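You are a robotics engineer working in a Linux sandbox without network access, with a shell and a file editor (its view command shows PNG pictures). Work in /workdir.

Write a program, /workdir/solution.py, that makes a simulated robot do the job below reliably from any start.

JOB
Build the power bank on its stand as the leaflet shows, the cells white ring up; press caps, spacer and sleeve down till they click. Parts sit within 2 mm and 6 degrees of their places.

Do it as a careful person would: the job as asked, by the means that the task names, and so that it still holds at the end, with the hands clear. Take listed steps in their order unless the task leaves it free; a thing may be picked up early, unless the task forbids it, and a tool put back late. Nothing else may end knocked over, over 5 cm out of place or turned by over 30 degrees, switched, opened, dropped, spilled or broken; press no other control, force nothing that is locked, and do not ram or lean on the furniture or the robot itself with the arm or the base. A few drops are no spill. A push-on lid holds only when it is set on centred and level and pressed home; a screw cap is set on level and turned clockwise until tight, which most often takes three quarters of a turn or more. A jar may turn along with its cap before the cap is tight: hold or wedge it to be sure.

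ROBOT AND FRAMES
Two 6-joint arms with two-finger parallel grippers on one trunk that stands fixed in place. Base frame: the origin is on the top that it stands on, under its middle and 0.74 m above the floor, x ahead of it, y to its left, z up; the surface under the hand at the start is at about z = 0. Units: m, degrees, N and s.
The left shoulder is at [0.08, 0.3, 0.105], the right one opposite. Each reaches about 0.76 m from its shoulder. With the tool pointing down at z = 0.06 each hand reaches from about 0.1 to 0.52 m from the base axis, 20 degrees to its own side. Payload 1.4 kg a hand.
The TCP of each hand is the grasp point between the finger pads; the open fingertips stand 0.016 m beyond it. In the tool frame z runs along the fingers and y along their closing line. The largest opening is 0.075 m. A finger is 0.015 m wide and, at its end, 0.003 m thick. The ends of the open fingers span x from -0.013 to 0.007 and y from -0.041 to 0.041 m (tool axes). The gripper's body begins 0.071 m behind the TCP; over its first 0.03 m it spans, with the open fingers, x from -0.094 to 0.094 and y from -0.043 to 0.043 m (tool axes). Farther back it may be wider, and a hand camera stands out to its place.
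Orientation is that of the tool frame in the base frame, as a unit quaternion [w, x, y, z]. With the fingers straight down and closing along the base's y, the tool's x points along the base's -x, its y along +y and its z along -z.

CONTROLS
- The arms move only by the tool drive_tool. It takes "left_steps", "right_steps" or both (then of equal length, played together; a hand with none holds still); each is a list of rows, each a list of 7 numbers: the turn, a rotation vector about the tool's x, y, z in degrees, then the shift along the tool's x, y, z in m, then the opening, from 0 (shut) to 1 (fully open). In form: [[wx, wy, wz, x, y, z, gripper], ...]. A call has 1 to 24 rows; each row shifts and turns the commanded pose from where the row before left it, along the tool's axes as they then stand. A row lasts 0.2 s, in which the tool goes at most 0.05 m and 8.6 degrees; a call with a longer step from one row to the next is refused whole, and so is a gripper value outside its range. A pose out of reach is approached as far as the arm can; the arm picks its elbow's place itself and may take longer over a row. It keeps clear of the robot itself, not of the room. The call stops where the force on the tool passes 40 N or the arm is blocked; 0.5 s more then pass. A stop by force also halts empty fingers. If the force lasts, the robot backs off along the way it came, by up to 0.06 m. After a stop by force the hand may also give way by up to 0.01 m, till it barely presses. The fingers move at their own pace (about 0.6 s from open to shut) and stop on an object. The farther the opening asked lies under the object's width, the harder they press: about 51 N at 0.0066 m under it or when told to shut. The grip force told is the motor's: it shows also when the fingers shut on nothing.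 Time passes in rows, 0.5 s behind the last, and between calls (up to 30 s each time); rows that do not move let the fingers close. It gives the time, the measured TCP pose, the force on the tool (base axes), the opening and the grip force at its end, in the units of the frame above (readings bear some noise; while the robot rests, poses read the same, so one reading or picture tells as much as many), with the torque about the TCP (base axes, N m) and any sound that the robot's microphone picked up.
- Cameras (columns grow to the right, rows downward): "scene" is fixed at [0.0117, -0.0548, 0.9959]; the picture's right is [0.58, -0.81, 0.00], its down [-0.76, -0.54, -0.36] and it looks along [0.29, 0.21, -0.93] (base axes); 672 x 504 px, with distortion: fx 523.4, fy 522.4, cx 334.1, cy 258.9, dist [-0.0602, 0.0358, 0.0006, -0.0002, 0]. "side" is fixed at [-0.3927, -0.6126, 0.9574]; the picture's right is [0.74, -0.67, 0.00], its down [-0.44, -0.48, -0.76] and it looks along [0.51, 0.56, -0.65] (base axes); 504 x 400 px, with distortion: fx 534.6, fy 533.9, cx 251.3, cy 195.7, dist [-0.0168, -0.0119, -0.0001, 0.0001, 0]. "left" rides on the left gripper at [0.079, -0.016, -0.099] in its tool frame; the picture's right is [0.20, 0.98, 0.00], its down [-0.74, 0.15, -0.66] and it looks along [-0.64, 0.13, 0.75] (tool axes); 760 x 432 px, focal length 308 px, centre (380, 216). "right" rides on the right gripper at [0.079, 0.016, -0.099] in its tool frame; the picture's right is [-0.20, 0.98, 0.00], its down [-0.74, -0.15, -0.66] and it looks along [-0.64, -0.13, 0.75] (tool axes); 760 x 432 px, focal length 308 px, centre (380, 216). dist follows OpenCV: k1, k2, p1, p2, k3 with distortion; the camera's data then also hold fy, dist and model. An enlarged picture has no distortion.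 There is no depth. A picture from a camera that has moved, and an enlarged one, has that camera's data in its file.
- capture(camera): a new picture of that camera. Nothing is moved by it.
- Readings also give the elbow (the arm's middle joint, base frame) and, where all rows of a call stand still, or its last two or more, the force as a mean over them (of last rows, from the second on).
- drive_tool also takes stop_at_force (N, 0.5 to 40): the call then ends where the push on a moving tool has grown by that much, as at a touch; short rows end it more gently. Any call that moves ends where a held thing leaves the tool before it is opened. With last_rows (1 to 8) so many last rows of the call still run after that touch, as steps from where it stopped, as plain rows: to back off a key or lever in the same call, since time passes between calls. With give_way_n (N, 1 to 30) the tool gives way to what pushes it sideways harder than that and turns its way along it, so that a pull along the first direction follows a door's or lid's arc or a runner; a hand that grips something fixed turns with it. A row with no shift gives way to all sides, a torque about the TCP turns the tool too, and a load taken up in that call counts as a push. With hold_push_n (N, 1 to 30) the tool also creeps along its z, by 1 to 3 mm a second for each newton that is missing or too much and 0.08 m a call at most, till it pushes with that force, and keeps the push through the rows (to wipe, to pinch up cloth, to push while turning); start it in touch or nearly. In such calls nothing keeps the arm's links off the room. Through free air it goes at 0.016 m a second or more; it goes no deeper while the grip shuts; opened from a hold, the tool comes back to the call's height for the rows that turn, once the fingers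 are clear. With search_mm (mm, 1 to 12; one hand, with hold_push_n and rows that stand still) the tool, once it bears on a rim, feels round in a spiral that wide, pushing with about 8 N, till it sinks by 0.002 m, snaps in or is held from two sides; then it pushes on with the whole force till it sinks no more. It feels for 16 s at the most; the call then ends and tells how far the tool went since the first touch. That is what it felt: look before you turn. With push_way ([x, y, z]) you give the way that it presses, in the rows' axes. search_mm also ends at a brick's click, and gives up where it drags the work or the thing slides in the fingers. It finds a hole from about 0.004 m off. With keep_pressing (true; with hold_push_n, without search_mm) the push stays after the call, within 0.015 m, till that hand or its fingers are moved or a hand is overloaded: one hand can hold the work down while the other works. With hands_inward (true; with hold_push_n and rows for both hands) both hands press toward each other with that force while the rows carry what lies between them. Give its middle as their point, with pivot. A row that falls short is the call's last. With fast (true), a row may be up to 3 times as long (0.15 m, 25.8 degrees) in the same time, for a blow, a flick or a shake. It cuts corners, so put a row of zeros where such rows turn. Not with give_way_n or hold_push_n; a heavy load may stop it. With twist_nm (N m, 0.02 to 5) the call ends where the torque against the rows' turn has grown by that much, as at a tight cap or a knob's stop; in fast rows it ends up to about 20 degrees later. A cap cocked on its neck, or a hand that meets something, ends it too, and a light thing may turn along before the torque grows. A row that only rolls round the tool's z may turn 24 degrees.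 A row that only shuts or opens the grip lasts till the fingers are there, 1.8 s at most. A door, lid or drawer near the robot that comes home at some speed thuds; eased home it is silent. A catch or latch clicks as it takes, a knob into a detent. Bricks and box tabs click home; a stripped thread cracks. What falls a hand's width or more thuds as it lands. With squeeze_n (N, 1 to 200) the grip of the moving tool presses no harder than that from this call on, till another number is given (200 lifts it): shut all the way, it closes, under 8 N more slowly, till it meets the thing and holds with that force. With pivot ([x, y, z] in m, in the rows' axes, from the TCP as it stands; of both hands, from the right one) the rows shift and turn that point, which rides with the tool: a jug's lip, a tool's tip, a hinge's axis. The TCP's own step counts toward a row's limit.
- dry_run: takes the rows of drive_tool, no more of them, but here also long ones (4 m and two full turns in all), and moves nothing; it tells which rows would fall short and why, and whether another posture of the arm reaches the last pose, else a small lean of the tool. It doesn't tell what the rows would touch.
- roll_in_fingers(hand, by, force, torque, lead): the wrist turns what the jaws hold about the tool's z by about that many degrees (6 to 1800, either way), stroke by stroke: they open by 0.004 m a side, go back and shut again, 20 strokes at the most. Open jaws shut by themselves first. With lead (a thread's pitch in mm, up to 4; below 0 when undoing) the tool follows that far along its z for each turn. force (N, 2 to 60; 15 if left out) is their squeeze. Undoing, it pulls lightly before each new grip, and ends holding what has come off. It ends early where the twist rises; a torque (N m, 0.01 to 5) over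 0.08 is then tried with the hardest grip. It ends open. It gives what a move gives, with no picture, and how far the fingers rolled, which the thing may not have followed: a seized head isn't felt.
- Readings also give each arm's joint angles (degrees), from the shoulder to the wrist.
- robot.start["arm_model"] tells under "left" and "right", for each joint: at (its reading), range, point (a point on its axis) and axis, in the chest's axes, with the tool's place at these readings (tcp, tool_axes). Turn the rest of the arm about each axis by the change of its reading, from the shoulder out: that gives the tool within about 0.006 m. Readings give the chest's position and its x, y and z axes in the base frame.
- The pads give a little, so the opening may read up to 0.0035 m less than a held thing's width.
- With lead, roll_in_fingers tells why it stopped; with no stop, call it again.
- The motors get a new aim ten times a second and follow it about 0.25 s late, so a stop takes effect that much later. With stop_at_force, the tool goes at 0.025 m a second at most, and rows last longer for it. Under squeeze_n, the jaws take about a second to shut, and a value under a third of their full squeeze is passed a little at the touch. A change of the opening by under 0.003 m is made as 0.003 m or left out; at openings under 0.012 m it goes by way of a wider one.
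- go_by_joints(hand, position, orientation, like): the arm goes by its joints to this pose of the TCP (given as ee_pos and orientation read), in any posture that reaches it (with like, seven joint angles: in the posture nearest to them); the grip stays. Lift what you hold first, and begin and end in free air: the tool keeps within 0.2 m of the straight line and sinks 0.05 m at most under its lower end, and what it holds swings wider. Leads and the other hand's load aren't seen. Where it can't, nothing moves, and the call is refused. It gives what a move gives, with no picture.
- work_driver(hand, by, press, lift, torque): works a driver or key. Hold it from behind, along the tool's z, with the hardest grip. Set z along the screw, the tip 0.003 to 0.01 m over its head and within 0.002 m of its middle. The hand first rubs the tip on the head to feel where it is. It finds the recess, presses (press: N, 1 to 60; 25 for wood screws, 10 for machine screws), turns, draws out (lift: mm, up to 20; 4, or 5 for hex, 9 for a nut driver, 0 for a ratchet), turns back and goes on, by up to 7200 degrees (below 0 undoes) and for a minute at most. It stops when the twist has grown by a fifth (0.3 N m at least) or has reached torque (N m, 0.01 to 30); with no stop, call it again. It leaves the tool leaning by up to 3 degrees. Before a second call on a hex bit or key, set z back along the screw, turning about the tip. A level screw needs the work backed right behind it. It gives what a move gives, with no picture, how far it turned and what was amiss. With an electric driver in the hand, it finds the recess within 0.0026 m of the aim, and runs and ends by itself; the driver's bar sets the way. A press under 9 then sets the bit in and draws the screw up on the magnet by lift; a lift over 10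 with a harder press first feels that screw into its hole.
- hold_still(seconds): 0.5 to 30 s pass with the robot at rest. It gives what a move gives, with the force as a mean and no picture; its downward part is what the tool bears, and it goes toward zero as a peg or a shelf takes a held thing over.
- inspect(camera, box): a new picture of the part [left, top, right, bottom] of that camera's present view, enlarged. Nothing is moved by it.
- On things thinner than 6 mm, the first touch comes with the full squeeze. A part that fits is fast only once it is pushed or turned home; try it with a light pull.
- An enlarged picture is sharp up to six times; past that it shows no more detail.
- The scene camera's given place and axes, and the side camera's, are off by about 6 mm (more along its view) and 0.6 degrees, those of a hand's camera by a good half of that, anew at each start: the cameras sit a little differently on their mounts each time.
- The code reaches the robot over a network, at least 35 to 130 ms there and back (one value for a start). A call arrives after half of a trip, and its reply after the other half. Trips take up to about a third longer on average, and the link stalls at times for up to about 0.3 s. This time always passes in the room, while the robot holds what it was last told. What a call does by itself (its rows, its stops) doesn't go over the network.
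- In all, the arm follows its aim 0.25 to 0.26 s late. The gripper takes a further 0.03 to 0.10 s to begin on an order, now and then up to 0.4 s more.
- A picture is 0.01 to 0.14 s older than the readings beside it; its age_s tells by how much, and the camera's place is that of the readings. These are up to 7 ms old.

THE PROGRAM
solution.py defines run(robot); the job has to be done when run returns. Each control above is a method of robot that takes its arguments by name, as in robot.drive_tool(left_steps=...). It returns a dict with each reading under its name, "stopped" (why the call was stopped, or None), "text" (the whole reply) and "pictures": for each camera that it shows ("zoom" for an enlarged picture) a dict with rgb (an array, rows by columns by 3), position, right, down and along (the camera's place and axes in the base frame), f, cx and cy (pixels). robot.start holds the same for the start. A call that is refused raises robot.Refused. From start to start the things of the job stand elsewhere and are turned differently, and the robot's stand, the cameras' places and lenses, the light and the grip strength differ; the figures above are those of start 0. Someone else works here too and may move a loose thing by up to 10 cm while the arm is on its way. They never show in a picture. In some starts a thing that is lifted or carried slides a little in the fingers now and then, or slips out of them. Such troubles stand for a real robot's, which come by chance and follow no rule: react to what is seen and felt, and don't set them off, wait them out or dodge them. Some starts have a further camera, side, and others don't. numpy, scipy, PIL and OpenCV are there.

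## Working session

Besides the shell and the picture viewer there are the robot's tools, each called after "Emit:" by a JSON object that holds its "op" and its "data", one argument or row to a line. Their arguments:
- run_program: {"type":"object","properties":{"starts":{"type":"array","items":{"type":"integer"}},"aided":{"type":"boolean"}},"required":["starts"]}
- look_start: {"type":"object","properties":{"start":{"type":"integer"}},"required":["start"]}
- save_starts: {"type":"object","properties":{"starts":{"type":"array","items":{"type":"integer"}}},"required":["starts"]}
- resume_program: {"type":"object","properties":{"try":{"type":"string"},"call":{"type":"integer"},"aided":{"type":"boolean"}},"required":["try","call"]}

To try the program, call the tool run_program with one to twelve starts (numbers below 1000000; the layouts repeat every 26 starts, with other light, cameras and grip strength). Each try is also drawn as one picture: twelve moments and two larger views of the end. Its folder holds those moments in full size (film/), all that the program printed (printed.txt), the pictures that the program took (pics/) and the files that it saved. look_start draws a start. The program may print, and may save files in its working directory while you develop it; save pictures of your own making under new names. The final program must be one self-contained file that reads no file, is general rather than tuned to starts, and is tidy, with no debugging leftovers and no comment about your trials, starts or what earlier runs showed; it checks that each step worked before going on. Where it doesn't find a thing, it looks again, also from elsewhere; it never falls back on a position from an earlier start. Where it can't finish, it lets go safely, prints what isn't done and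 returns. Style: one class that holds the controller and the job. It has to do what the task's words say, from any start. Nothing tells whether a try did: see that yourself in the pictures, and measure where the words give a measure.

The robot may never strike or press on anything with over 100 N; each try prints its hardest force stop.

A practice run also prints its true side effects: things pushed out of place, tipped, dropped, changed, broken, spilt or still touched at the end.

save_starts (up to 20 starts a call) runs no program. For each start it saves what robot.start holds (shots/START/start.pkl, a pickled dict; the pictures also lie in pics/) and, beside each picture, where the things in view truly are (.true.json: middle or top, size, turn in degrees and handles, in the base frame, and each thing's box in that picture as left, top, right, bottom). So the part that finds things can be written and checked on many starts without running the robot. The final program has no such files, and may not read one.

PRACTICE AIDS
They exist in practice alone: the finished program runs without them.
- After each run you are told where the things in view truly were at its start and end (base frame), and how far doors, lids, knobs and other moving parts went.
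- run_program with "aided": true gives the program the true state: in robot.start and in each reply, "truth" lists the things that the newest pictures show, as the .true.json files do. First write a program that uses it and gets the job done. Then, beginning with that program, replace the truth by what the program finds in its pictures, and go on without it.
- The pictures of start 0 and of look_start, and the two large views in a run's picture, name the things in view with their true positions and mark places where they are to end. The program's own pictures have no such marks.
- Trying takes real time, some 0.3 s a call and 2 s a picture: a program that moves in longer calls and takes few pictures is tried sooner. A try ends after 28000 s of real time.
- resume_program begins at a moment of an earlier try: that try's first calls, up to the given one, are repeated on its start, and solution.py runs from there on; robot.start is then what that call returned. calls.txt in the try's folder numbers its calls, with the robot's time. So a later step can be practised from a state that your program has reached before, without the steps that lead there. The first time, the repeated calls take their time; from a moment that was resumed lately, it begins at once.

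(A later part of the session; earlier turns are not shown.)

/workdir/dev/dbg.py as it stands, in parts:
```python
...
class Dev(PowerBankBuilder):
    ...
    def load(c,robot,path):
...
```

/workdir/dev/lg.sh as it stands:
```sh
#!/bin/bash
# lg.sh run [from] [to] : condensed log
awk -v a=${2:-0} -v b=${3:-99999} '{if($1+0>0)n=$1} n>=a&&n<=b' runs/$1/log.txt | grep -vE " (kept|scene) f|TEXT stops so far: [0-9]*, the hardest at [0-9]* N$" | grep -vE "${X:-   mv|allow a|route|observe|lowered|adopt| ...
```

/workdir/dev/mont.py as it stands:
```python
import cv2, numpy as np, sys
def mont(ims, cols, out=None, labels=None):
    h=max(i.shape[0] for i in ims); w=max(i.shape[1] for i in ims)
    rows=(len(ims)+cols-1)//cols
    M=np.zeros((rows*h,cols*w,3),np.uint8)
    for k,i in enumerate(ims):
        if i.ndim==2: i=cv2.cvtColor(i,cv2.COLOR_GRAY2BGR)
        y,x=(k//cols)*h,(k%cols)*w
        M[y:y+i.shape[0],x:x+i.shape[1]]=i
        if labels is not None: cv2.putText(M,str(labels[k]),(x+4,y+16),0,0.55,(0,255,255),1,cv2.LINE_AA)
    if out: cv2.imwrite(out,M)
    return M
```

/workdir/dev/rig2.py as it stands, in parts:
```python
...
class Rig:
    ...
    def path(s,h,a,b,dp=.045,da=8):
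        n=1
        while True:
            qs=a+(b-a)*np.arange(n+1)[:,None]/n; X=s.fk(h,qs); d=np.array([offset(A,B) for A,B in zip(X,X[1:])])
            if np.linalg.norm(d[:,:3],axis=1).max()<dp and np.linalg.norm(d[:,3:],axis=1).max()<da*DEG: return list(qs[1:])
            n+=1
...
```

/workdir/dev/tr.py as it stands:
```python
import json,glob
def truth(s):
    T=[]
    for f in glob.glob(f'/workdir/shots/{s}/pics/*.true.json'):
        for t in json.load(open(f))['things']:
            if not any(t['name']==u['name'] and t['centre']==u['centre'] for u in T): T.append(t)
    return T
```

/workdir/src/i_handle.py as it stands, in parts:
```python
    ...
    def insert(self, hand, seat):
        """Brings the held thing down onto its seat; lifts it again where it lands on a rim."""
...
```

Emit:
{"op": "run_program", "data": {
  "starts": [80,81,82,84,85,86,87,88,89,90,91,92],
  "aided": true
}}

```text
start 80: the program ran to its end; ended at 909 s after 561 calls; force stops 0; side effects: none; picture: runs/054_start80/film.png
truly, at the start (base frame, m): steel assembly stand middle [0.301, 0.261, 0.009], turned -92.0 degrees; copper contact plate middle [0.209, 0.465, 0.015], turned -84.0 degrees; purple round cell middle [0.212, -0.078, 0.033], turned 80.0 degrees; purple round cell middle [0.283, 0.053, 0.033], turned -93.0 degrees; purple round cell middle [0.141, 0.137, 0.033], turned -8.0 degrees; purple round cell middle [0.164, 0.002, 0.033], turned 98.0 degrees; purple round cell middle [0.126, 0.182, 0.033], turned -138.0 degrees; red cell bridge middle [0.193, 0.174, 0.008], turned -97.0 degrees; green charger board middle [0.32, 0.478, 0.018], turned -84.0 degrees; black foot cap middle [0.153, 0.459, 0.018], turned -84.0 degrees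; white cell spacer middle [0.412, 0.278, 0.011], turned -64.0 degrees; blue metal sleeve middle [0.438, 0.111, 0.015], turned 113.0 degrees; grey top cap middle [0.141, 0.066, 0.004], turned 12.0 degrees; orange dust cap middle [0.531, -0.021, 0.005], turned 69.0 degrees; orange dust cap middle [0.18, 0.275, 0.005], turned 147.0 degrees; teal phone back middle [0.324, -0.29, 0.031], turned -90.0 degrees
truly, at the end (base frame, m): steel assembly stand middle [0.301, 0.261, 0.009], turned -92.0 degrees; copper contact plate middle [0.302, 0.26, 0.021], turned -92.0 degrees; purple round cell middle [0.212, -0.078, 0.033], turned 80.0 degrees; purple round cell middle [0.283, 0.053, 0.033], turned -93.0 degrees; purple round cell middle [0.141, 0.137, 0.033], turned -8.0 degrees; purple round cell middle [0.164, 0.002, 0.033], turned 98.0 degrees; purple round cell middle [0.126, 0.182, 0.033], turned -138.0 degrees; red cell bridge middle [0.193, 0.174, 0.008], turned -97.0 degrees; green charger board middle [0.32, 0.478, 0.018], turned -84.0 degrees; black foot cap middle [0.301, 0.261, 0.019], turned -93.0 degrees; white cell spacer middle [0.361, 0.262, 0.023], turned 11.0 degrees; blue metal sleeve middle [0.438, 0.111, 0.015], turned 113.0 degrees; grey top cap middle [0.141, 0.066, 0.004], turned 12.0 degrees; orange dust cap middle [0.531, -0.021, 0.005], turned 69.0 degrees; orange dust cap middle [0.18, 0.275, 0.005], turned 147.0 degrees; long parts board middle [0.237, 0.468, 0.007], turned -84.0 degrees
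spacer: injected drop
spacer: the spacer is not where it was
spacer: the spacer is not where it was
spacer: the spacer is not where it was
spacer: the spacer is not where it was
spacer: the spacer is not where it was
spacer: a place cannot be seen from close by
spacer: no spacer is in sight
Giving up: the spacer could not be fitted.
Not fitted: spacer, cell, bridge, board, sleeve, top cap, dust cap.

start 81: the program ran to its end; ended at 2006 s after 1287 calls; force stops 0; side effects: none; picture: runs/054_start81/film.png
truly, at the start (base frame, m): steel assembly stand middle [0.344, 0.017, 0.009], turned 171.0 degrees; copper contact plate middle [0.31, 0.269, 0.015], turned -64.0 degrees; purple round cell middle [0.209, -0.342, 0.033], turned 149.0 degrees; purple round cell middle [0.22, -0.251, 0.033], turned -8.0 degrees; purple round cell middle [0.238, -0.086, 0.033], turned 64.0 degrees; purple round cell middle [0.517, -0.208, 0.033], turned 88.0 degrees; purple round cell middle [0.46, -0.06, 0.033], turned 162.0 degrees; red cell bridge middle [0.254, 0.128, 0.008], turned 10.0 degrees; green charger board middle [0.41, 0.319, 0.018], turned -64.0 degrees; black foot cap middle [0.259, 0.244, 0.018], turned -64.0 degrees; white cell spacer middle [0.114, 0.006, 0.011], turned 109.0 degrees; blue metal sleeve middle [0.421, -0.2, 0.043], turned -84.0 degrees; grey top cap middle [0.128, -0.16, 0.004], turned -98.0 degrees; orange dust cap middle [0.408, -0.288, 0.005], turned 164.0 degrees; orange dust cap middle [0.235, 0.036, 0.005], turned -135.0 degrees; long parts board middle [0.335, 0.282, 0.007], turned -64.0 degrees
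truly, at the end (base frame, m): steel assembly stand middle [0.346, 0.025, 0.009], turned 174.0 degrees; copper contact plate middle [0.346, 0.025, 0.021], turned -5.0 degrees; purple round cell middle [0.325, 0.027, 0.055], turned -119.0 degrees; purple round cell middle [0.388, 0.021, 0.055], turned 16.0 degrees; purple round cell middle [0.304, 0.029, 0.055], turned 64.0 degrees; purple round cell middle [0.367, 0.023, 0.055], turned 103.0 degrees; red cell bridge middle [0.346, 0.025, 0.087], turned -6.0 degrees; green charger board middle [0.407, 0.091, 0.005], turned -12.0 degrees; black foot cap middle [0.346, 0.025, 0.019], turned -5.0 degrees; white cell spacer middle [0.346, 0.025, 0.032], turned 175.0 degrees; blue metal sleeve middle [0.346, 0.025, 0.062], turned -6.0 degrees; grey top cap middle [0.346, 0.025, 0.105], turned 175.0 degrees; orange dust cap middle [0.372, 0.022, 0.108], turned 175.0 degrees; orange dust cap middle [0.32, 0.027, 0.108], turned -6.0 degrees; long parts board middle [0.335, 0.282, 0.007], turned -64.0 degrees; teal phone back middle [0.324, -0.49, 0.031], turned -90.0 degrees
plate: injected drop
cell: injected drop
cell: injected drop
cell: the right arm was stopped: stopped in row 21 (right hand): the held thing left the tool; the commanded pose is now the measured one
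cell: the cell is not where it was let go
cell: the cell sits badly in the fingers
cell: the right arm is blocked
cell: the right arm was stopped: stopped in row 5 (right hand): the held thing left the tool; the commanded pose is now the measured one
cell: the cell does not go in
cell: the left arm was stopped: stopped in row 17 (left hand): the arm was blocked (forearm on something outside); the commanded pose is now the measured one
cell: the cell is not where it was let go
board: injected drop
sleeve: injected drop
sleeve: the sleeve was not gripped well
top cap: injected drop
top cap: the top cap sits badly in the fingers
dust cap: injected drop
The power bank is built.

start 82: the program ran to its end; ended at 1082 s after 630 calls; force stops 0; side effects: none; picture: runs/054_start82/film.png
truly, at the start (base frame, m): steel assembly stand middle [0.28, 0.231, 0.009], turned -18.0 degrees; copper contact plate middle [0.242, 0.439, 0.015], turned -113.0 degrees; purple round cell middle [0.317, -0.061, 0.033], turned 24.0 degrees; purple round cell middle [0.257, 0.129, 0.033], turned -9.0 degrees; purple round cell middle [0.16, 0.179, 0.033], turned -43.0 degrees; purple round cell middle [0.447, -0.128, 0.033], turned 123.0 degrees; purple round cell middle [0.083, 0.127, 0.033], turned 55.0 degrees; red cell bridge middle [0.294, 0.418, 0.013], turned -113.0 degrees; green charger board middle [0.345, 0.396, 0.018], turned -113.0 degrees; black foot cap middle [0.19, 0.461, 0.018], turned -113.0 degrees; white cell spacer middle [0.438, 0.386, 0.011], turned 79.0 degrees; blue metal sleeve middle [0.439, 0.014, 0.015], turned -88.0 degrees; grey top cap middle [0.165, 0.04, 0.004], turned -46.0 degrees; orange dust cap middle [0.183, 0.124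, 0.005], turned 48.0 degrees; orange dust cap middle [0.469, 0.245, 0.005], turned 119.0 degrees; teal phone back middle [0.324, -0.29, 0.031], turned -90.0 degrees
truly, at the end (base frame, m): steel assembly stand middle [0.28, 0.232, 0.009], turned -18.0 degrees; purple round cell middle [0.28, 0.232, 0.055], turned 66.0 degrees; purple round cell middle [0.24, 0.244, 0.055], turned -149.0 degrees; purple round cell middle [0.3, 0.225, 0.055], turned -96.0 degrees; purple round cell middle [0.26, 0.238, 0.055], turned 157.0 degrees; red cell bridge middle [0.28, 0.232, 0.087], turned -18.0 degrees; green charger board middle [0.28, 0.231, 0.095], turned 162.0 degrees; white cell spacer middle [0.28, 0.232, 0.032], turned -18.0 degrees; blue metal sleeve middle [0.28, 0.232, 0.062], turned -18.0 degrees; grey top cap middle [0.28, 0.232, 0.105], turned -18.0 degrees; orange dust cap middle [0.304, 0.224, 0.108], turned -18.0 degrees; orange dust cap middle [0.255, 0.239, 0.108], turned 162.0 degrees; long parts board middle [0.268, 0.428, 0.007], turned -113.0 degrees; teal phone back middle [0.324, -0.29, 0.031], turned -90.0 degrees; new socket board middle [0.289, -0.155, 0.015], turned -90.0 degrees; small parts board middle [0.289, -0.155, 0.007], turned -90.0 degrees
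spacer: injected drop
cell: injected drop
bridge: injected drop
dust cap: injected drop
The power bank is built.

start 84: the program ran to its end; ended at 1144 s after 681 calls; force stops 0; side effects: none; picture: runs/054_start84/film.png
truly, at the start (base frame, m): steel assembly stand middle [0.152, 0.047, 0.009], turned -100.0 degrees; copper contact plate middle [0.221, 0.375, 0.015], turned -111.0 degrees; purple round cell middle [0.408, -0.216, 0.033], turned -64.0 degrees; purple round cell middle [0.172, 0.18, 0.033], turned 27.0 degrees; purple round cell middle [0.311, 0.065, 0.033], turned 11.0 degrees; purple round cell middle [0.445, 0.039, 0.033], turned -39.0 degrees; purple round cell middle [0.435, 0.179, 0.033], turned 121.0 degrees; red cell bridge middle [0.249, 0.29, 0.013], turned -104.0 degrees; green charger board middle [0.325, 0.335, 0.018], turned -111.0 degrees; black foot cap middle [0.169, 0.395, 0.018], turned -111.0 degrees; white cell spacer middle [0.404, 0.132, 0.011], turned -174.0 degrees; blue metal sleeve middle [0.448, -0.114, 0.015], turned 77.0 degrees; grey top cap middle [0.13, -0.125, 0.004], turned 173.0 degrees; orange dust cap middle [0.142, -0.066, 0.005], turned 106.0 degrees; orange dust cap middle [0.294, 0.007, 0.005], turned 112.0 degrees; teal phone back middle [0.324, -0.39, 0.031], turned -90.0 degrees
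truly, at the end (base frame, m): steel assembly stand middle [0.152, 0.047, 0.009], turned -100.0 degrees; copper contact plate middle [0.151, 0.047, 0.021], turned 79.0 degrees; purple round cell middle [0.159, 0.089, 0.055], turned -62.0 degrees; purple round cell middle [0.148, 0.027, 0.055], turned 92.0 degrees; purple round cell middle [0.145, 0.006, 0.055], turned -43.0 degrees; purple round cell middle [0.156, 0.068, 0.055], turned 4.0 degrees; purple round cell middle [0.152, 0.047, 0.055], turned 14.0 degrees; red cell bridge middle [0.152, 0.047, 0.087], turned 80.0 degrees; green charger board middle [0.152, 0.047, 0.095], turned 80.0 degrees; black foot cap middle [0.152, 0.047, 0.019], turned 80.0 degrees; white cell spacer middle [0.152, 0.047, 0.032], turned 80.0 degrees; blue metal sleeve middle [0.152, 0.047, 0.062], turned 80.0 degrees; grey top cap middle [0.152, 0.047, 0.105], turned 80.0 degrees; orange dust cap middle [0.147, 0.022, 0.108], turned 79.0 degrees; orange dust cap middle [0.156, 0.073, 0.108], turned 80.0 degrees; long parts board middle [0.247, 0.365, 0.007], turned -111.0 degrees
plate: injected drop
dust cap: the dust cap does not go in
The power bank is built.

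start 85: the program ran to its end; ended at 2352 s after 1465 calls; force stops 3, the hardest at 55 N; side effects: none; picture: runs/054_start85/film.png
truly, at the start (base frame, m): steel assembly stand middle [0.318, 0.161, 0.009], turned -81.0 degrees; copper contact plate middle [0.313, 0.38, 0.015], turned -100.0 degrees; purple round cell middle [0.403, 0.179, 0.033], turned 179.0 degrees; purple round cell middle [0.423, -0.139, 0.033], turned -53.0 degrees; purple round cell middle [0.296, 0.011, 0.033], turned -2.0 degrees; purple round cell middle [0.207, 0.113, 0.033], turned -73.0 degrees; purple round cell middle [0.188, 0.162, 0.033], turned 14.0 degrees; red cell bridge middle [0.368, 0.37, 0.013], turned -100.0 degrees; green charger board middle [0.423, 0.36, 0.018], turned -100.0 degrees; black foot cap middle [0.258, 0.389, 0.018], turned -100.0 degrees; white cell spacer middle [0.195, -0.037, 0.011], turned -93.0 degrees; blue metal sleeve middle [0.456, 0.192, 0.043], turned -101.0 degrees; grey top cap middle [0.149, -0.167, 0.004], turned -111.0 degrees; orange dust cap middle [0.25, -0.141, 0.005], turned -69.0 degrees; orange dust cap middle [0.099, 0.118, 0.005], turned -65.0 degrees; long parts board middle [0.341, 0.375, 0.007], turned -100.0 degrees
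truly, at the end (base frame, m): steel assembly stand middle [0.319, 0.161, 0.009], turned -80.0 degrees; copper contact plate middle [0.319, 0.161, 0.021], turned 100.0 degrees; purple round cell middle [0.316, 0.182, 0.055], turned -130.0 degrees; purple round cell middle [0.312, 0.202, 0.055], turned 78.0 degrees; purple round cell middle [0.319, 0.161, 0.055], turned 78.0 degrees; purple round cell middle [0.326, 0.119, 0.055], turned 9.0 degrees; purple round cell middle [0.323, 0.14, 0.055], turned 100.0 degrees; red cell bridge middle [0.319, 0.161, 0.087], turned -81.0 degrees; green charger board middle [0.319, 0.161, 0.095], turned 99.0 degrees; black foot cap middle [0.319, 0.161, 0.019], turned 99.0 degrees; white cell spacer middle [0.319, 0.161, 0.032], turned -81.0 degrees; blue metal sleeve middle [0.319, 0.161, 0.062], turned -81.0 degrees; grey top cap middle [0.319, 0.161, 0.105], turned -81.0 degrees; orange dust cap middle [0.324, 0.135, 0.108], turned 99.0 degrees; orange dust cap middle [0.315, 0.187, 0.108], turned -80.0 degrees; long parts board middle [0.34, 0.375, 0.007], turned -100.0 degrees
foot cap: the left arm was stopped: stopped in row 10 (left hand): the held thing left the tool; the commanded pose is now the measured one
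foot cap: the foot cap is not where it was
plate: the left arm was stopped: stopped in row 6 (left hand): the held thing left the tool; the commanded pose is now the measured one
cell: the right arm was stopped: stopped in row 1 (right hand): the held thing left the tool; the commanded pose is now the measured one
cell: injected drop
cell: the cell was not gripped well
bridge: injected drop
board: injected drop
board: injected drop
board: the board was not gripped well
board: the board is not where it was
board: the board is not where it was
board: the board was not gripped well
board: the left fingers have landed on something
board: the board is not home
board: the board was not gripped well
dust cap: the dust cap is not where it was
dust cap: the left arm was stopped: stopped in row 13 (left hand): the held thing left the tool; the commanded pose is now the measured one
dust cap: injected drop
dust cap: the dust cap was not gripped well
dust cap: the dust cap is not home
dust cap: the dust cap was not gripped well
dust cap: the dust cap is not where it was
The power bank is built.

start 86: the program ran to its end; ended at 1065 s after 648 calls; force stops 0; side effects: none; picture: runs/054_start86/film.png
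truly, at the start (base frame, m): steel assembly stand middle [0.333, 0.049, 0.009], turned -94.0 degrees; copper contact plate middle [0.297, 0.247, 0.015], turned -95.0 degrees; purple round cell middle [-0.005, -0.161, 0.033], turned -149.0 degrees; purple round cell middle [0.153, -0.16, 0.033], turned -177.0 degrees; purple round cell middle [0.276, -0.065, 0.033], turned 93.0 degrees; purple round cell middle [0.141, 0.006, 0.033], turned 80.0 degrees; purple round cell middle [0.446, -0.124, 0.033], turned 169.0 degrees; red cell bridge middle [0.361, 0.216, 0.013], turned 78.0 degrees; green charger board middle [0.409, 0.238, 0.018], turned -95.0 degrees; black foot cap middle [0.241, 0.252, 0.018], turned -95.0 degrees; white cell spacer middle [0.442, -0.025, 0.011], turned -117.0 degrees; blue metal sleeve middle [0.193, -0.277, 0.015], turned 87.0 degrees; grey top cap middle [0.294, -0.188, 0.004], turned -88.0 degrees; orange dust cap middle [0.216, 0.065, 0.005], turned 85.0 degrees; orange dust cap middle [0.182, 0.052, 0.005], turned -18.0 degrees; long parts board middle [0.325, 0.245, 0.007], turned -95.0 degrees
truly, at the end (base frame, m): steel assembly stand middle [0.333, 0.049, 0.009], turned -94.0 degrees; copper contact plate middle [0.332, 0.05, 0.021], turned 85.0 degrees; purple round cell middle [0.336, 0.091, 0.055], turned -69.0 degrees; purple round cell middle [0.332, 0.049, 0.055], turned -117.0 degrees; purple round cell middle [0.331, 0.029, 0.055], turned 41.0 degrees; purple round cell middle [0.329, 0.008, 0.055], turned 157.0 degrees; purple round cell middle [0.334, 0.07, 0.055], turned -126.0 degrees; red cell bridge middle [0.333, 0.049, 0.087], turned -94.0 degrees; green charger board middle [0.333, 0.049, 0.095],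 turned 86.0 degrees; black foot cap middle [0.333, 0.049, 0.019], turned 86.0 degrees; white cell spacer middle [0.333, 0.049, 0.032], turned -94.0 degrees; blue metal sleeve middle [0.333, 0.049, 0.062], turned 86.0 degrees; grey top cap middle [0.333, 0.049, 0.105], turned -94.0 degrees; orange dust cap middle [0.331, 0.023, 0.108], turned 85.0 degrees; orange dust cap middle [0.335, 0.075, 0.108], turned -96.0 degrees; long parts board middle [0.325, 0.245, 0.007], turned -95.0 degrees
The cell has slipped out right over its place.
cell: the cell is not where it was let go
cell: the stand is not in sight
cell: the cell was not taken over
top cap: injected drop
top cap: the right fingers have landed on something
The power bank is built.

start 87: the program ran to its end; ended at 1038 s after 616 calls; force stops 0; side effects: none; picture: runs/054_start87/film.png
truly, at the start (base frame, m): steel assembly stand middle [0.172, 0.127, 0.009], turned -121.0 degrees; copper contact plate middle [0.31, 0.319, 0.015], turned -95.0 degrees; purple round cell middle [0.274, 0.178, 0.033], turned 35.0 degrees; purple round cell middle [0.123, -0.041, 0.033], turned 92.0 degrees; purple round cell middle [0.258, -0.184, 0.033], turned 173.0 degrees; purple round cell middle [0.444, -0.098, 0.033], turned 151.0 degrees; purple round cell middle [0.278, -0.11, 0.033], turned -120.0 degrees; red cell bridge middle [0.149, 0.386, 0.008], turned 14.0 degrees; green charger board middle [0.422, 0.31, 0.018], turned -95.0 degrees; black foot cap middle [0.255, 0.324, 0.018], turned -95.0 degrees; white cell spacer middle [0.367, 0.149, 0.011], turned -124.0 degrees; blue metal sleeve middle [0.428, 0.021, 0.015], turned 91.0 degrees; grey top cap middle [0.249, -0.042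, 0.004], turned 3.0 degrees; orange dust cap middle [0.126, -0.117, 0.005], turned 121.0 degrees; orange dust cap middle [0.372, -0.208, 0.005], turned 31.0 degrees; long parts board middle [0.338, 0.317, 0.007], turned -95.0 degrees
truly, at the end (base frame, m): steel assembly stand middle [0.172, 0.127, 0.009], turned -121.0 degrees; copper contact plate middle [0.172, 0.127, 0.021], turned -121.0 degrees; purple round cell middle [0.15, 0.091, 0.055], turned -32.0 degrees; purple round cell middle [0.161, 0.109, 0.055], turned 60.0 degrees; purple round cell middle [0.172, 0.127, 0.055], turned 78.0 degrees; red cell bridge middle [0.172, 0.127, 0.087], turned 59.0 degrees; green charger board middle [0.172, 0.127, 0.095], turned 59.0 degrees; black foot cap middle [0.172, 0.127, 0.019], turned 59.0 degrees; white cell spacer middle [0.172, 0.127, 0.032], turned -121.0 degrees; blue metal sleeve middle [0.172, 0.127, 0.062], turned -121.0 degrees; grey top cap middle [0.172, 0.127, 0.105], turned -121.0 degrees; orange dust cap middle [0.185, 0.149, 0.108], turned 58.0 degrees; orange dust cap middle [0.159, 0.105, 0.108], turned 59.0 degrees; long parts board middle [0.338, 0.317, 0.007], turned -95.0 degrees; teal phone back middle [0.324, -0.39, 0.031], turned -90.0 degrees; new socket board middle [0.289, -0.255, 0.015], turned -90.0 degrees
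foot cap: injected drop
foot cap: the foot cap is not where it was
plate: injected drop
dust cap: injected drop
The power bank is built.

start 88: the program ran to its end; ended at 847 s after 512 calls; force stops 0; side effects: none; picture: runs/054_start88/film.png
truly, at the start (base frame, m): steel assembly stand middle [0.262, 0.122, 0.009], turned -85.0 degrees; copper contact plate middle [0.302, 0.368, 0.015], turned -53.0 degrees; purple round cell middle [0.118, 0.03, 0.033], turned -153.0 degrees; purple round cell middle [0.18, 0.074, 0.033], turned -110.0 degrees; purple round cell middle [0.182, 0.208, 0.033], turned 80.0 degrees; purple round cell middle [0.174, -0.012, 0.033], turned -126.0 degrees; purple round cell middle [0.453, 0.039, 0.033], turned -120.0 degrees; red cell bridge middle [0.405, 0.158, 0.008], turned 144.0 degrees; green charger board middle [0.392, 0.434, 0.018], turned -53.0 degrees; black foot cap middle [0.257, 0.334, 0.018], turned -53.0 degrees; white cell spacer middle [0.113, -0.132, 0.011], turned 118.0 degrees; blue metal sleeve middle [0.464, -0.068, 0.043], turned -90.0 degrees; grey top cap middle [0.224, -0.12, 0.004], turned 56.0 degrees; orange dust cap middle [0.231, -0.035, 0.005], turned -17.0 degrees; orange dust cap middle [0.411, -0.184, 0.005], turned -3.0 degrees; teal phone back middle [0.324, -0.39, 0.031], turned -90.0 degrees
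truly, at the end (base frame, m): steel assembly stand middle [0.262, 0.122, 0.009], turned -85.0 degrees; copper contact plate middle [0.262, 0.122, 0.021], turned 95.0 degrees; purple round cell middle [0.263, 0.101, 0.055], turned -134.0 degrees; purple round cell middle [0.265, 0.08, 0.055], turned -44.0 degrees; purple round cell middle [0.26, 0.143, 0.055], turned 140.0 degrees; purple round cell middle [0.262, 0.122, 0.055], turned -38.0 degrees; purple round cell middle [0.258, 0.163, 0.055], turned 73.0 degrees; red cell bridge middle [0.262, 0.122, 0.087], turned 95.0 degrees; green charger board middle [0.262, 0.122, 0.095], turned -86.0 degrees; black foot cap middle [0.262, 0.122, 0.019], turned 95.0 degrees; white cell spacer middle [0.262, 0.122, 0.032], turned 95.0 degrees; blue metal sleeve middle [0.262, 0.122, 0.062], turned -85.0 degrees; grey top cap middle [0.262, 0.122, 0.105], turned 95.0 degrees; orange dust cap middle [0.264, 0.096, 0.108], turned -85.0 degrees; orange dust cap middle [0.26, 0.148, 0.108], turned 94.0 degrees; long parts board middle [0.324, 0.384, 0.007], turned -53.0 degrees
top cap: injected drop
top cap: the left fingers have landed on something
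The power bank is built.

start 89: the program ran to its end; ended at 1015 s after 616 calls; force stops 0; side effects: none; picture: runs/054_start89/film.png
truly, at the start (base frame, m): steel assembly stand middle [0.307, 0.039, 0.009], turned -77.0 degrees; copper contact plate middle [0.314, 0.237, 0.015], turned -96.0 degrees; purple round cell middle [0.444, 0.08, 0.033], turned -127.0 degrees; purple round cell middle [0.296, -0.225, 0.033], turned 2.0 degrees; purple round cell middle [0.415, 0.005, 0.033], turned 12.0 degrees; purple round cell middle [0.434, -0.038, 0.033], turned -55.0 degrees; purple round cell middle [0.216, 0.029, 0.033], turned -154.0 degrees; red cell bridge middle [0.14, 0.122, 0.008], turned 100.0 degrees; green charger board middle [0.426, 0.226, 0.018], turned -96.0 degrees; black foot cap middle [0.258, 0.242, 0.018], turned -96.0 degrees; white cell spacer middle [0.302, -0.145, 0.011], turned -89.0 degrees; blue metal sleeve middle [0.474, -0.193, 0.015], turned -30.0 degrees; grey top cap middle [0.172, -0.197, 0.004], turned 101.0 degrees; orange dust cap middle [0.228, -0.272, 0.005], turned -16.0 degrees; orange dust cap middle [0.139, 0.038, 0.005], turned 136.0 degrees; long parts board middle [0.342, 0.234, 0.007], turned -96.0 degrees
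truly, at the end (base frame, m): steel assembly stand middle [0.307, 0.039, 0.009], turned -77.0 degrees; copper contact plate middle [0.307, 0.039, 0.021], turned 102.0 degrees; purple round cell middle [0.312, 0.019, 0.055], turned -177.0 degrees; purple round cell middle [0.298, 0.08, 0.055], turned 52.0 degrees; purple round cell middle [0.307, 0.039, 0.055], turned 85.0 degrees; purple round cell middle [0.316, -0.002, 0.055], turned 95.0 degrees; red cell bridge middle [0.307, 0.039, 0.087], turned 103.0 degrees; green charger board middle [0.307, 0.039, 0.095], turned -77.0 degrees; black foot cap middle [0.307, 0.039, 0.019], turned 103.0 degrees; white cell spacer middle [0.307, 0.039, 0.032], turned -77.0 degrees; blue metal sleeve middle [0.307, 0.039, 0.062], turned 103.0 degrees; grey top cap middle [0.307, 0.039, 0.105], turned 103.0 degrees; orange dust cap middle [0.313, 0.014, 0.108], turned 103.0 degrees; orange dust cap middle [0.301, 0.064, 0.108], turned 103.0 degrees; long parts board middle [0.342, 0.234, 0.007], turned -96.0 degrees; teal phone back middle [0.324, -0.49, 0.031], turned -90.0 degrees
board: injected drop
The board has slipped out right over its place.
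board: the board is not where it was let go
board: the board is not where it was
top cap: injected drop
The power bank is built.

start 90: the program ran to its end; ended at 1106 s after 639 calls; force stops 0; side effects: none; picture: runs/054_start90/film.png
truly, at the start (base frame, m): steel assembly stand middle [0.3, 0.054, 0.009], turned -86.0 degrees; copper contact plate middle [0.289, 0.25, 0.015], turned -79.0 degrees; purple round cell middle [0.375, -0.334, 0.033], turned -40.0 degrees; purple round cell middle [0.448, 0.116, 0.033], turned 129.0 degrees; purple round cell middle [0.461, 0.014, 0.033], turned -138.0 degrees; purple round cell middle [0.289, -0.227, 0.033], turned 108.0 degrees; purple round cell middle [0.157, -0.133, 0.033], turned 105.0 degrees; red cell bridge middle [0.114, 0.181, 0.008], turned -105.0 degrees; green charger board middle [0.399, 0.271, 0.018], turned -79.0 degrees; black foot cap middle [0.234, 0.24, 0.018], turned -79.0 degrees; white cell spacer middle [0.207, -0.143, 0.011], turned -87.0 degrees; blue metal sleeve middle [0.468, -0.231, 0.015], turned -60.0 degrees; grey top cap middle [0.129, 0.036, 0.004], turned 1.0 degrees; orange dust cap middle [0.185, -0.039, 0.005], turned 155.0 degrees; orange dust cap middle [0.404, 0.048, 0.005], turned -66.0 degrees; long parts board middle [0.317, 0.256, 0.007], turned -79.0 degrees
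truly, at the end (base frame, m): steel assembly stand middle [0.3, 0.054, 0.009], turned -86.0 degrees; copper contact plate middle [0.3, 0.054, 0.021], turned 94.0 degrees; purple round cell middle [0.299, 0.075, 0.055], turned 23.0 degrees; purple round cell middle [0.303, 0.012, 0.055], turned 61.0 degrees; purple round cell middle [0.297, 0.096, 0.055], turned -65.0 degrees; purple round cell middle [0.3, 0.054, 0.055], turned 165.0 degrees; purple round cell middle [0.302, 0.033, 0.055], turned 46.0 degrees; red cell bridge middle [0.3, 0.054, 0.087], turned -86.0 degrees; green charger board middle [0.3, 0.054, 0.095], turned 94.0 degrees; black foot cap middle [0.3, 0.054, 0.019], turned 94.0 degrees; white cell spacer middle [0.3, 0.054, 0.032], turned -86.0 degrees; blue metal sleeve middle [0.3, 0.054, 0.062], turned 94.0 degrees; grey top cap middle [0.3, 0.054, 0.105], turned 94.0 degrees; orange dust cap middle [0.298, 0.08, 0.108], turned 93.0 degrees; orange dust cap middle [0.302, 0.028, 0.108], turned -84.0 degrees; long parts board middle [0.317, 0.256, 0.007], turned -79.0 degrees
cell: injected drop
cell: injected drop
cell: the cell is not where it was let go
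top cap: injected drop
The power bank is built.

start 91: the program ran to its end; ended at 1193 s after 739 calls; force stops 0; side effects: none; picture: runs/054_start91/film.png
truly, at the start (base frame, m): steel assembly stand middle [0.32, 0.365, 0.009], turned -83.0 degrees; copper contact plate middle [0.284, 0.54, 0.015], turned -88.0 degrees; purple round cell middle [0.415, 0.171, 0.033], turned -16.0 degrees; purple round cell middle [0.463, 0.354, 0.033], turned 68.0 degrees; purple round cell middle [0.237, 0.084, 0.033], turned -167.0 degrees; purple round cell middle [0.299, 0.093, 0.033], turned 53.0 degrees; purple round cell middle [0.139, 0.125, 0.033], turned 67.0 degrees; red cell bridge middle [0.059, 0.49, 0.008], turned 117.0 degrees; green charger board middle [0.396, 0.544, 0.018], turned -88.0 degrees; black foot cap middle [0.228, 0.538, 0.018], turned -88.0 degrees; white cell spacer middle [0.406, 0.316, 0.011], turned -86.0 degrees; blue metal sleeve middle [0.421, 0.042, 0.015], turned 88.0 degrees; grey top cap middle [0.186, 0.245, 0.004], turned 5.0 degrees; orange dust cap middle [0.169, 0.165, 0.005], turned -176.0 degrees; orange dust cap middle [0.465, 0.149, 0.005], turned 39.0 degrees; teal phone back middle [0.324, -0.19, 0.031], turned -90.0 degrees
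truly, at the end (base frame, m): steel assembly stand middle [0.32, 0.365, 0.009], turned -83.0 degrees; copper contact plate middle [0.32, 0.365, 0.021], turned -84.0 degrees; purple round cell middle [0.317, 0.386, 0.055], turned -31.0 degrees; purple round cell middle [0.315, 0.407, 0.055], turned 59.0 degrees; purple round cell middle [0.325, 0.324, 0.055], turned -103.0 degrees; purple round cell middle [0.323, 0.344, 0.055], turned 70.0 degrees; purple round cell middle [0.32, 0.365, 0.055], turned 162.0 degrees; red cell bridge middle [0.32, 0.365, 0.087], turned 96.0 degrees; green charger board middle [0.32, 0.366, 0.095], turned -84.0 degrees; white cell spacer middle [0.32, 0.365, 0.032], turned -83.0 degrees; blue metal sleeve middle [0.32, 0.365, 0.062], turned -84.0 degrees; grey top cap middle [0.32, 0.365, 0.105], turned -84.0 degrees; orange dust cap middle [0.323, 0.34, 0.108], turned 97.0 degrees; orange dust cap middle [0.317, 0.391, 0.108], turned 96.0 degrees; black cell holder middle [0.354, 0.155, 0.008], turned -90.0 degrees; new socket board middle [0.289, -0.055, 0.015], turned -90.0 degrees
cell: injected drop
cell: injected drop
cell: the stand is not in sight
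cell: injected drop
bridge: injected drop
dust cap: injected drop
The power bank is built.

start 92: the program ran to its end; ended at 1121 s after 694 calls; force stops 0; side effects: none; picture: runs/054_start92/film.png
truly, at the start (base frame, m): steel assembly stand middle [0.387, 0.164, 0.009], turned 84.0 degrees; copper contact plate middle [0.279, 0.372, 0.015], turned -98.0 degrees; purple round cell middle [0.167, 0.035, 0.033], turned 60.0 degrees; purple round cell middle [0.112, 0.144, 0.033], turned -146.0 degrees; purple round cell middle [0.263, -0.089, 0.033], turned -26.0 degrees; purple round cell middle [0.255, 0.216, 0.033], turned -69.0 degrees; purple round cell middle [0.165, -0.006, 0.033], turned -172.0 degrees; red cell bridge middle [0.212, 0.123, 0.008], turned -124.0 degrees; green charger board middle [0.39, 0.356, 0.018], turned -98.0 degrees; black foot cap middle [0.224, 0.38, 0.018], turned -98.0 degrees; white cell spacer middle [0.133, -0.195, 0.011], turned -72.0 degrees; blue metal sleeve middle [0.409, -0.179, 0.015], turned -156.0 degrees; grey top cap middle [0.248, -0.026, 0.004], turned -90.0 degrees; orange dust cap middle [0.084, 0.064, 0.005], turned -157.0 degrees; orange dust cap middle [0.089, -0.11, 0.005], turned -156.0 degrees; teal phone back middle [0.324, -0.39, 0.031], turned -90.0 degrees
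truly, at the end (base frame, m): steel assembly stand middle [0.387, 0.164, 0.009], turned 84.0 degrees; copper contact plate middle [0.387, 0.163, 0.021], turned -97.0 degrees; purple round cell middle [0.391, 0.205, 0.055], turned -156.0 degrees; purple round cell middle [0.387, 0.163, 0.055], turned -42.0 degrees; purple round cell middle [0.383, 0.122, 0.055], turned -133.0 degrees; purple round cell middle [0.389, 0.184, 0.055], turned 39.0 degrees; purple round cell middle [0.385, 0.143, 0.055], turned 74.0 degrees; red cell bridge middle [0.387, 0.164, 0.087], turned 84.0 degrees; green charger board middle [0.387, 0.163, 0.095], turned 84.0 degrees; black foot cap middle [0.387, 0.164, 0.019], turned -96.0 degrees; white cell spacer middle [0.387, 0.164, 0.032], turned -96.0 degrees; blue metal sleeve middle [0.387, 0.164, 0.062], turned -96.0 degrees; grey top cap middle [0.387, 0.164, 0.105], turned 84.0 degrees; orange dust cap middle [0.39, 0.19, 0.108], turned 83.0 degrees; orange dust cap middle [0.384, 0.138, 0.108], turned -97.0 degrees; long parts board middle [0.307, 0.368, 0.007], turned -98.0 degrees
cell: injected drop
cell: the left fingers have landed on something
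cell: the right fingers have landed on something
cell: the right fingers have landed on something
cell: the cell is upside down
dust cap: injected drop
The power bank is built.
```

```bash
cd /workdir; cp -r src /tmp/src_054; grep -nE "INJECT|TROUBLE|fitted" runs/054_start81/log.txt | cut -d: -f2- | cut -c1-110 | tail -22
```

```text
499 fitted cell True 0
568 TROUBLE the cell does not go in
575 TROUBLE the left arm was stopped: stopped in row 17 (left hand): the arm was blocked (forearm on something
626 fitted cell True 0
672 TROUBLE the cell is not where it was let go
717 fitted cell True 0
775 fitted bridge True 0
783 INJECT board ['move', 'travel'] 13 16
783 TROUBLE injected drop
822 fitted board True 0
836 INJECT sleeve ['approach', 'align'] 7 17
836 TROUBLE injected drop
900 TROUBLE the sleeve was not gripped well
1019 fitted sleeve True 1
1049 INJECT top cap ['approach', 'align'] 3 16
1049 TROUBLE injected drop
1084 TROUBLE the top cap sits badly in the fingers
1154 fitted top cap True 1
1163 INJECT dust cap ['move', 'travel'] 13 38
1163 TROUBLE injected drop
1227 fitted dust cap True 1
1286 fitted dust cap True 1
```

```bash
cd /workdir; X="   mv|allow a|route|adopt|fingers|SNAP|lowered|TEXT every|align|misfit|press" W=140 dev/lg.sh 054_start81 822 1020 | head -90
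```

```text
822 observe bridge left f497 OK m1.00 s0.45 [-0.7 -0.2 -0.8 0.1 0.1 -0.1]
822 observe stand left f497 OK m0.83 s0.64 [0.3 0.0 0.3 0.0 0.1 0.0]
822 observe board left f497 OK m0.88 s0.85 [-0.4 0.0 -0.4 0.5 0.8 -0.1]
822 observe board left f497 OK m0.87 s0.85 [-0.5 0.0 -0.3 0.5 0.9 -0.1]
822 fitted board True 0
   TRUE board [0.0 0.0 95.0] [0.09, 0.1] yaw -1.0 tilt 0
822 PLAN sleeve [412 -206 -0] tilt 0 right w29 skew [0 0] tip [0 0 34] lean 20 roll 0 cost 4.4 seat 0/-1
826 observe sleeve right f307 OK m1.00 s0.82 [-1.1 -4.8 -3.3 0.3 -0.2 -4.8]
828 observe sleeve right f515 OK m0.99 s0.86 [-2.2 -0.6 0.3 -0.1 -0.1 -0.4]
830 width sleeve 29.00
834 observe sleeve right f399 OK m1.00 s0.68 [1.2 -0.1 -0.5 0.2 0.5 0.2]
835 observe bridge right f307 OK m0.70 s0.63 [-1.5 -1.1 1.9 -0.0 -0.2 0.6]
835 observe stand right f307 OK m1.00 s0.18 [0.4 0.3 -0.1 0.0 -0.1 0.2]
835 observe board right f307 OK m0.96 s0.72 [-0.5 0.1 -0.4 -0.1 0.1 -0.0]
836 LOST sleeve [352 7 157]
836 TROUBLE injected drop
849 rough sleeve [404 3 52]
   TRUTH sleeve [379 12 95] z [0.026, 0.163] yaw 171.0 tilt 38 | est [385 6 59] yaw 39 tilt 82
856 identify sleeve 81:0/13 98:0/9 61:0/32 118:0/33 59:0/32 120:0/28 0r:0/8 90r:0/1 90r:0/2 90:0/2 89:0/13 90:0/2 89:0/1
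856 IDENT False
   TRUTH sleeve [379 12 95] z [0.026, 0.163] yaw 171.0 tilt 38 | est [385 6 59] yaw 39 tilt 82
869 rough sleeve [410 -3 50]
   TRUTH sleeve [385 14 94] z [0.023, 0.165] yaw 168.0 tilt 43 | est [379 16 82] yaw -20 tilt 42
875 identify sleeve 41:992/95 138:342/78 36:997/95 143:521/78 38:987/95 141:87/55 0r:0/6 90r:0/27 90r:0/26 42:999/95 137:378/78 42:999/95 13
875 IDENT True
   TRUTH sleeve [385 14 94] z [0.023, 0.165] yaw 168.0 tilt 43 | est [381 9 93] yaw -13 tilt 43
875 PLAN sleeve [352 10 62] tilt 43 right w29 skew [-30 0] tip [0 0 63] lean -3 roll 24 cost 28.7 aside
878 observe sleeve right f307 OK m0.99 s0.88 [-0.9 0.4 0.2 0.3 -0.1 0.8]
880 observe sleeve right f607 OK m0.98 s0.87 [1.2 -1.5 1.2 0.6 0.1 -0.0]
898 width sleeve 8.30
900 LOST sleeve [381 8 93]
900 TROUBLE the sleeve was not gripped well
913 rough sleeve [495 -55 52]
   TRUTH sleeve [399 35 93] z [0.022, 0.164] yaw 152.0 tilt 49 | est [415 19 73] yaw -158 tilt 5
920 identify sleeve 5:0/25 174:0/17 19:0/16 160:0/7 20:0/6 159:0/7 0r:0/13 90r:0/5 90r:0/10 89:0/20 90:0/8 90:0/14 89:0/12
920 IDENT False
   TRUTH sleeve [399 35 93] z [0.022, 0.164] yaw 152.0 tilt 49 | est [415 19 73] yaw -158 tilt 5
920 rough sleeve [417 8 49]
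   TRUTH sleeve [404 3 89] z [0.017, 0.16] yaw 169.0 tilt 54 | est [417 -1 75] yaw 173 tilt 22
927 identify sleeve 22:0/34 157:0/31 20:0/32 159:0/24 24:0/31 155:0/20 0r:0/14 90r:0/10 90r:0/8 89:0/11 90:0/17 91:0/5 88:0/10
927 IDENT False
   TRUTH sleeve [404 3 89] z [0.017, 0.16] yaw 169.0 tilt 54 | est [417 -1 75] yaw 173 tilt 22
940 rough sleeve [432 -45 35]
   TRUTH sleeve [446 -37 23] z [-0.002, 0.049] yaw -9.0 tilt 86 | est [443 -44 19] yaw 170 tilt 88
947 identify sleeve 88:658/91 91:326/68 87:522/91 92:0/47 89:0/4 90:0/5 0r:0/22 90r:657/86 90r:52/54 87:660/91 92:241/67 87:658/91 92:194/67
947 IDENT True
   TRUTH sleeve [446 -37 23] z [-0.002, 0.049] yaw -9.0 tilt 86 | est [441 -43 23] yaw 171 tilt 86
950 observe stand left f307 OK m0.84 s0.43 [0.6 -9.0 1.7 0.2 -0.7 3.0]
951 observe board left f845 NO m0.04 s1.00 [-0.4 -1.1 1.8 0.3 -0.3 -0.7]
953 observe stand left f307 OK m0.77 s0.45 [-4.3 -1.8 -3.2 0.1 -0.8 1.5]
954 observe board left f1230 NO m0.48 s0.23 [1.4 -0.8 -5.2 -0.7 0.3 -0.0]
956 label [np.float64(0.79), np.float64(0.64)]
956 HOOK 1 1 0 16 15.79 18.53
958 observe sleeve right f307 OK m0.83 s0.71 [3.8 -2.1 0.1 0.2 -0.7 -0.6]
958 observe sleeve right f307 OK m0.82 s0.71 [3.6 -2.2 0.2 0.2 -0.7 -0.7]
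960 observe sleeve right f548 OK m0.89 s0.79 [-0.0 0.9 0.9 -0.2 -0.1 -0.4]
961 hooked [-0.11 1.23 -2.43 -0.11 0.13 -0.44]
963 width sleeve 0.70
965 observe sleeve right f307 OK m0.94 s0.62 [-1.9 0.4 -4.8 0.2 1.7 -0.2]
965 turning [252 -147 15] 9.77
972 observe sleeve right f307 OK m0.81 s0.63 [-2.6 -0.7 -2.0 0.1 3.8 0.3]
974 label [np.float64(0.86), np.float64(0.7)]
974 HOOK 0 0 0 21 2.64 32.39
977 observe sleeve left f307 OK m0.83 s0.87 [10.1 3.3 -3.8 0.1 -0.7 0.1]
977 observe sleeve left f307 OK m0.83 s0.87 [10.2 3.4 -3.7 0.1 -0.8 0.1]
979 observe sleeve left f477 OK m0.84 s0.87 [0.7 1.3 0.6 -0.1 -0.2 0.1]
980 hooked [0.98 -4.16 0.59 0.76 0.28 0.10]
982 width sleeve 0.90
984 observe sleeve left f307 OK m0.97 s0.64 [-2.6 -0.1 -0.1 -0.7 0.2 0.0]
985 observe sleeve left f307 OK m0.98 s0.64 [-0.0 -0.0 -0.1 -0.0 -0.0 0.0]
988 observe sleeve left f442 OK m1.00 s0.64 [0.2 -0.1 -0.9 0.3 -0.4 0.0]
993 observe sleeve left f307 OK m0.75 s0.78 [-0.7 -3.1 -1.1 0.2 0.3 0.2]
993 PLAN sleeve [172 -21 -0] tilt 0 left w29 skew [0 0] tip [0 0 34] lean 20 roll -0 cost 5.4 seat 0/-1
995 observe sleeve left f307 OK m1.00 s0.85 [1.5 -1.3 -0.6 0.1 -0.3 -0.1]
997 observe sleeve left f511 OK m0.89 s0.86 [-0.0 -0.9 -0.5 -0.3 -0.0 -0.1]
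999 width sleeve 29.00
1002 observe sleeve left f395 OK m0.97 s0.64 [-0.3 0.2 0.0 0.0 0.6 0.5]
1003 observe bridge left f307 NO m0.58 s0.26 [-0.5 5.3 -3.3 0.3 0.7 1.6]
1003 observe stand left f307 OK m0.65 s0.18 [0.8 -9.3 -3.8 -0.6 -0.7 1.2]
1003 observe stand left f307 OK m0.64 s0.18 [2.8 -9.0 -1.5 -0.2 -0.3 2.0]
1003 observe board left f307 NO m0.08 s0.67 [1.3 0.5 -2.1 0.0 0.1 0.0]
1005 observe sleeve left f373 OK m0.95 s0.64 [-0.0 0.1 -0.1 -0.0 0.1 0.1]
1005 observe bridge left f373 OK m1.00 s0.12 [-2.6 -1.7 1.3 -0.2 -0.1 0.0]
1005 observe stand left f373 OK m0.99 s0.19 [-0.5 -1.0 -0.1 0.1 0.1 1.6]
1005 observe board left f373 NO None
1007 observe sleeve left f374 OK m0.93 s0.64 [0.0 0.0 -0.0 -0.1 0.0 0.1]
1007 observe bridge left f374 OK m1.00 s0.13 [0.1 -0.7 0.5 -0.1 -0.0 0.2]
1007 observe stand left f374 OK m0.85 s0.24 [0.0 0.2 1.1 0.1 0.2 0.5]
1007 observe board left f374 NO None
1009 observe sleeve left f372 OK m0.93 s0.64 [-0.0 0.0 -0.0 -0.0 0.0 0.1]
```

```bash
cd /workdir; export OMP_NUM_THREADS=1; cat > /tmp/t5.py <<'E'
import sys; sys.path.insert(0,'dev')
from lib import *
import collections
S=collections.defaultdict(list)
for f in sorted(glob.glob('runs/04[89]*/obs.pkl')+glob.glob('runs/05*/obs.pkl')):
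    with open(f,'rb') as h:
        while True:
            try: o=pickle.load(h)
            except EOFError: break
            if o['built'] and o['fit'] is not None and o['fit'].share>.35 and o['kind'] in('plate','cell','bridge','board'):
                S[o['kind'],o['f']<320].append((round(o['fit'].match,2),round(o['fit'].share,2),f.split('/')[1].replace('_start','s'),o['n']))
for k,v in sorted(S.items()):
    v.sort(); print(k,len(v),np.percentile([x[0] for x in v],[5,50]),' '.join('%.2f/%.2f/%s/%d'%x for x in v[:6] if x[0]<.5))
E
python3 /tmp/t5.py;  X="   mv|allow a|route|adopt|fingers|SNAP|lowered|TEXT every|align|misfit|press| stand " W=150 dev/lg.sh 054_start80 80 220 | head -50
```

```text
('board', False) 1 [0.04 0.04] 0.04/1.00/054s81/951
('board', True) 34 [0.778 0.94 ] 0.08/0.67/054s81/1003
('bridge', False) 100 [0.97 1.  ] 
('bridge', True) 63 [0.661 0.99 ] 
('cell', False) 453 [0.656 0.98 ] 0.01/0.74/054s81/417 0.01/0.74/054s81/422 0.21/0.47/054s81/547 0.22/0.44/054s81/529 0.24/0.49/054s81/567 0.24/0.59/054s81/717
('cell', True) 316 [0.867 0.98 ] 
('plate', False) 1 [0.72 0.72] 
   TEXT heard: snap
108 fitted foot cap True 1
   TRUE foot cap [0.0 0.0 19.0] [0.014, 0.024] yaw -1.0 tilt 0
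108 PLAN plate [230 458 13] tilt 0 left w21 skew [0 0] tip [0 0 -1] lean 0 roll -0 cost 0.0 seat 0/1
110 observe plate left f307 OK m0.98 s1.00 [-1.9 0.7 0.2 0.0 0.2 0.4]
112 observe plate left f556 OK m0.96 s1.00 [-1.1 -1.3 -0.2 0.1 0.2 -0.2]
114 width plate 20.60
117 observe plate left f529 OK m0.96 s0.85 [-0.2 -0.0 -0.0 -0.1 0.1 -0.2]
120 observe plate left f436 OK m0.99 s0.85 [0.1 -0.0 -0.0 0.0 0.0 -0.0]
122 observe plate left f435 OK m0.99 s0.85 [0.0 -0.0 -0.0 -0.0 -0.0 -0.0]
124 observe plate left f438 OK m1.00 s0.85 [0.0 0.0 -0.0 0.0 -0.0 0.0]
127 observe plate left f423 OK m0.99 s0.85 [0.0 -0.0 0.0 0.1 0.0 0.0]
130 observe plate left f463 OK m0.99 s1.00 [-0.1 -0.1 -0.5 0.0 -0.3 -0.1]
130 fitted plate True 0
   TRUE plate [1.0 1.0 21.0] [0.019, 0.022] yaw 0.0 tilt 0
130 PLAN spacer [430 265 -0] tilt 0 left w22 skew [0 0] tip [0 0 10] lean 0 roll 0 cost 0.1 seat 0/1
133 observe spacer left f307 OK m1.00 s1.00 [-0.7 -2.0 2.1 0.3 0.0 -0.1]
135 observe spacer left f525 OK m1.00 s1.00 [-1.6 1.5 0.2 0.3 0.2 0.2]
137 width spacer 21.70
140 INJECT spacer ['move', 'travel'] 24 42
140 LOST spacer [373 244 72]
140 TROUBLE injected drop
153 rough spacer [314 250 15]
   TRUTH spacer [359 261 24] z [-0.001, 0.048] yaw 11.0 tilt 15 | est [316 253 16] yaw -93 tilt 53
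159 identify spacer 53:0/37 143:159/68 126:165/72 36:31/44 34:62/47 124:184/72 145:182/70 55:14/51 18:15/43 71:0/38 161:117/69 108:150/72 0r:0/20 90r:
159 IDENT True
   TRUTH spacer [359 261 24] z [-0.001, 0.048] yaw 11.0 tilt 15 | est [319 248 14] yaw 86 tilt 129
159 PLAN spacer [310 249 21] tilt 129 left w22 skew [30 0] tip [10 -0 11] lean -7 roll 9 cost 60.2 aside
159 WAYOUT spacer 27.10 left [97 26 0]
162 observe spacer left f307 NO m0.54 s0.58 [-3.0 -2.3 -2.5 0.6 -0.1 0.1]
162 observe spacer left f307 NO m0.31 s0.64 [-1.1 4.1 -5.4 -1.7 3.6 -3.1]
162 LOST spacer [319 248 14]
162 TROUBLE the spacer is not where it was
175 rough spacer [449 118 27]
   TRUTH spacer [359 261 24] z [-0.001, 0.048] yaw 11.0 tilt 15 | est [525 183 15] yaw 91 tilt 160
181 identify spacer 160:1/50 109:0/32 19:0/26 70:21/53 53:47/55 143:6/51 126:37/53 36:0/24 14:0/33 104:0/49 165:39/56 75:0/22 0r:0/28 90r:0/46 90r:0/1
181 IDENT False
   TRUTH spacer [359 261 24] z [-0.001, 0.048] yaw 11.0 tilt 15 | est [520 173 21] yaw 92 tilt 53
181 rough spacer [505 531 54]
   TRUTH spacer [359 261 24] z [-0.001, 0.048] yaw 11.0 tilt 15 | est [520 538 35] yaw -84 tilt 7
187 identify spacer 6:54/53 83:0/35 173:322/83 96:230/72 22:0/37 111:0/45 157:258/75 68:257/72 9:0/32 95:0/44 170:260/76 84:265/74 0r:0/24 90r:0/20 90
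187 IDENT True
   TRUTH spacer [359 261 24] z [-0.001, 0.048] yaw 11.0 tilt 15 | est [510 535 50] yaw -89 tilt 173
187 PLAN spacer [511 535 61] tilt 173 left w22 skew [30 0] tip [0 0 11] lean 10 roll -23 cost 47.8 aside
189 observe spacer left f307 NO m0.39 s0.87 [-2.8 -2.3 1.6 0.2 -0.3 -2.8]
189 observe spacer left f307 OK m0.85 s0.87 [10.6 34.7 55.6 -1.1 -0.4 -2.7]
191 observe spacer left f579 NO m0.22 s0.82 [0.7 8.1 3.3 -0.5 0.4 0.2]
192 observe spacer left f579 NO m0.22 s0.82 [0.7 8.2 3.3 -0.5 0.4 0.2]
192 observe spacer left f579 OK m0.65 s1.00 [6.5 0.3 -24.3 -0.7 0.5 2.5]
192 LOST spacer [538 546 0]
```

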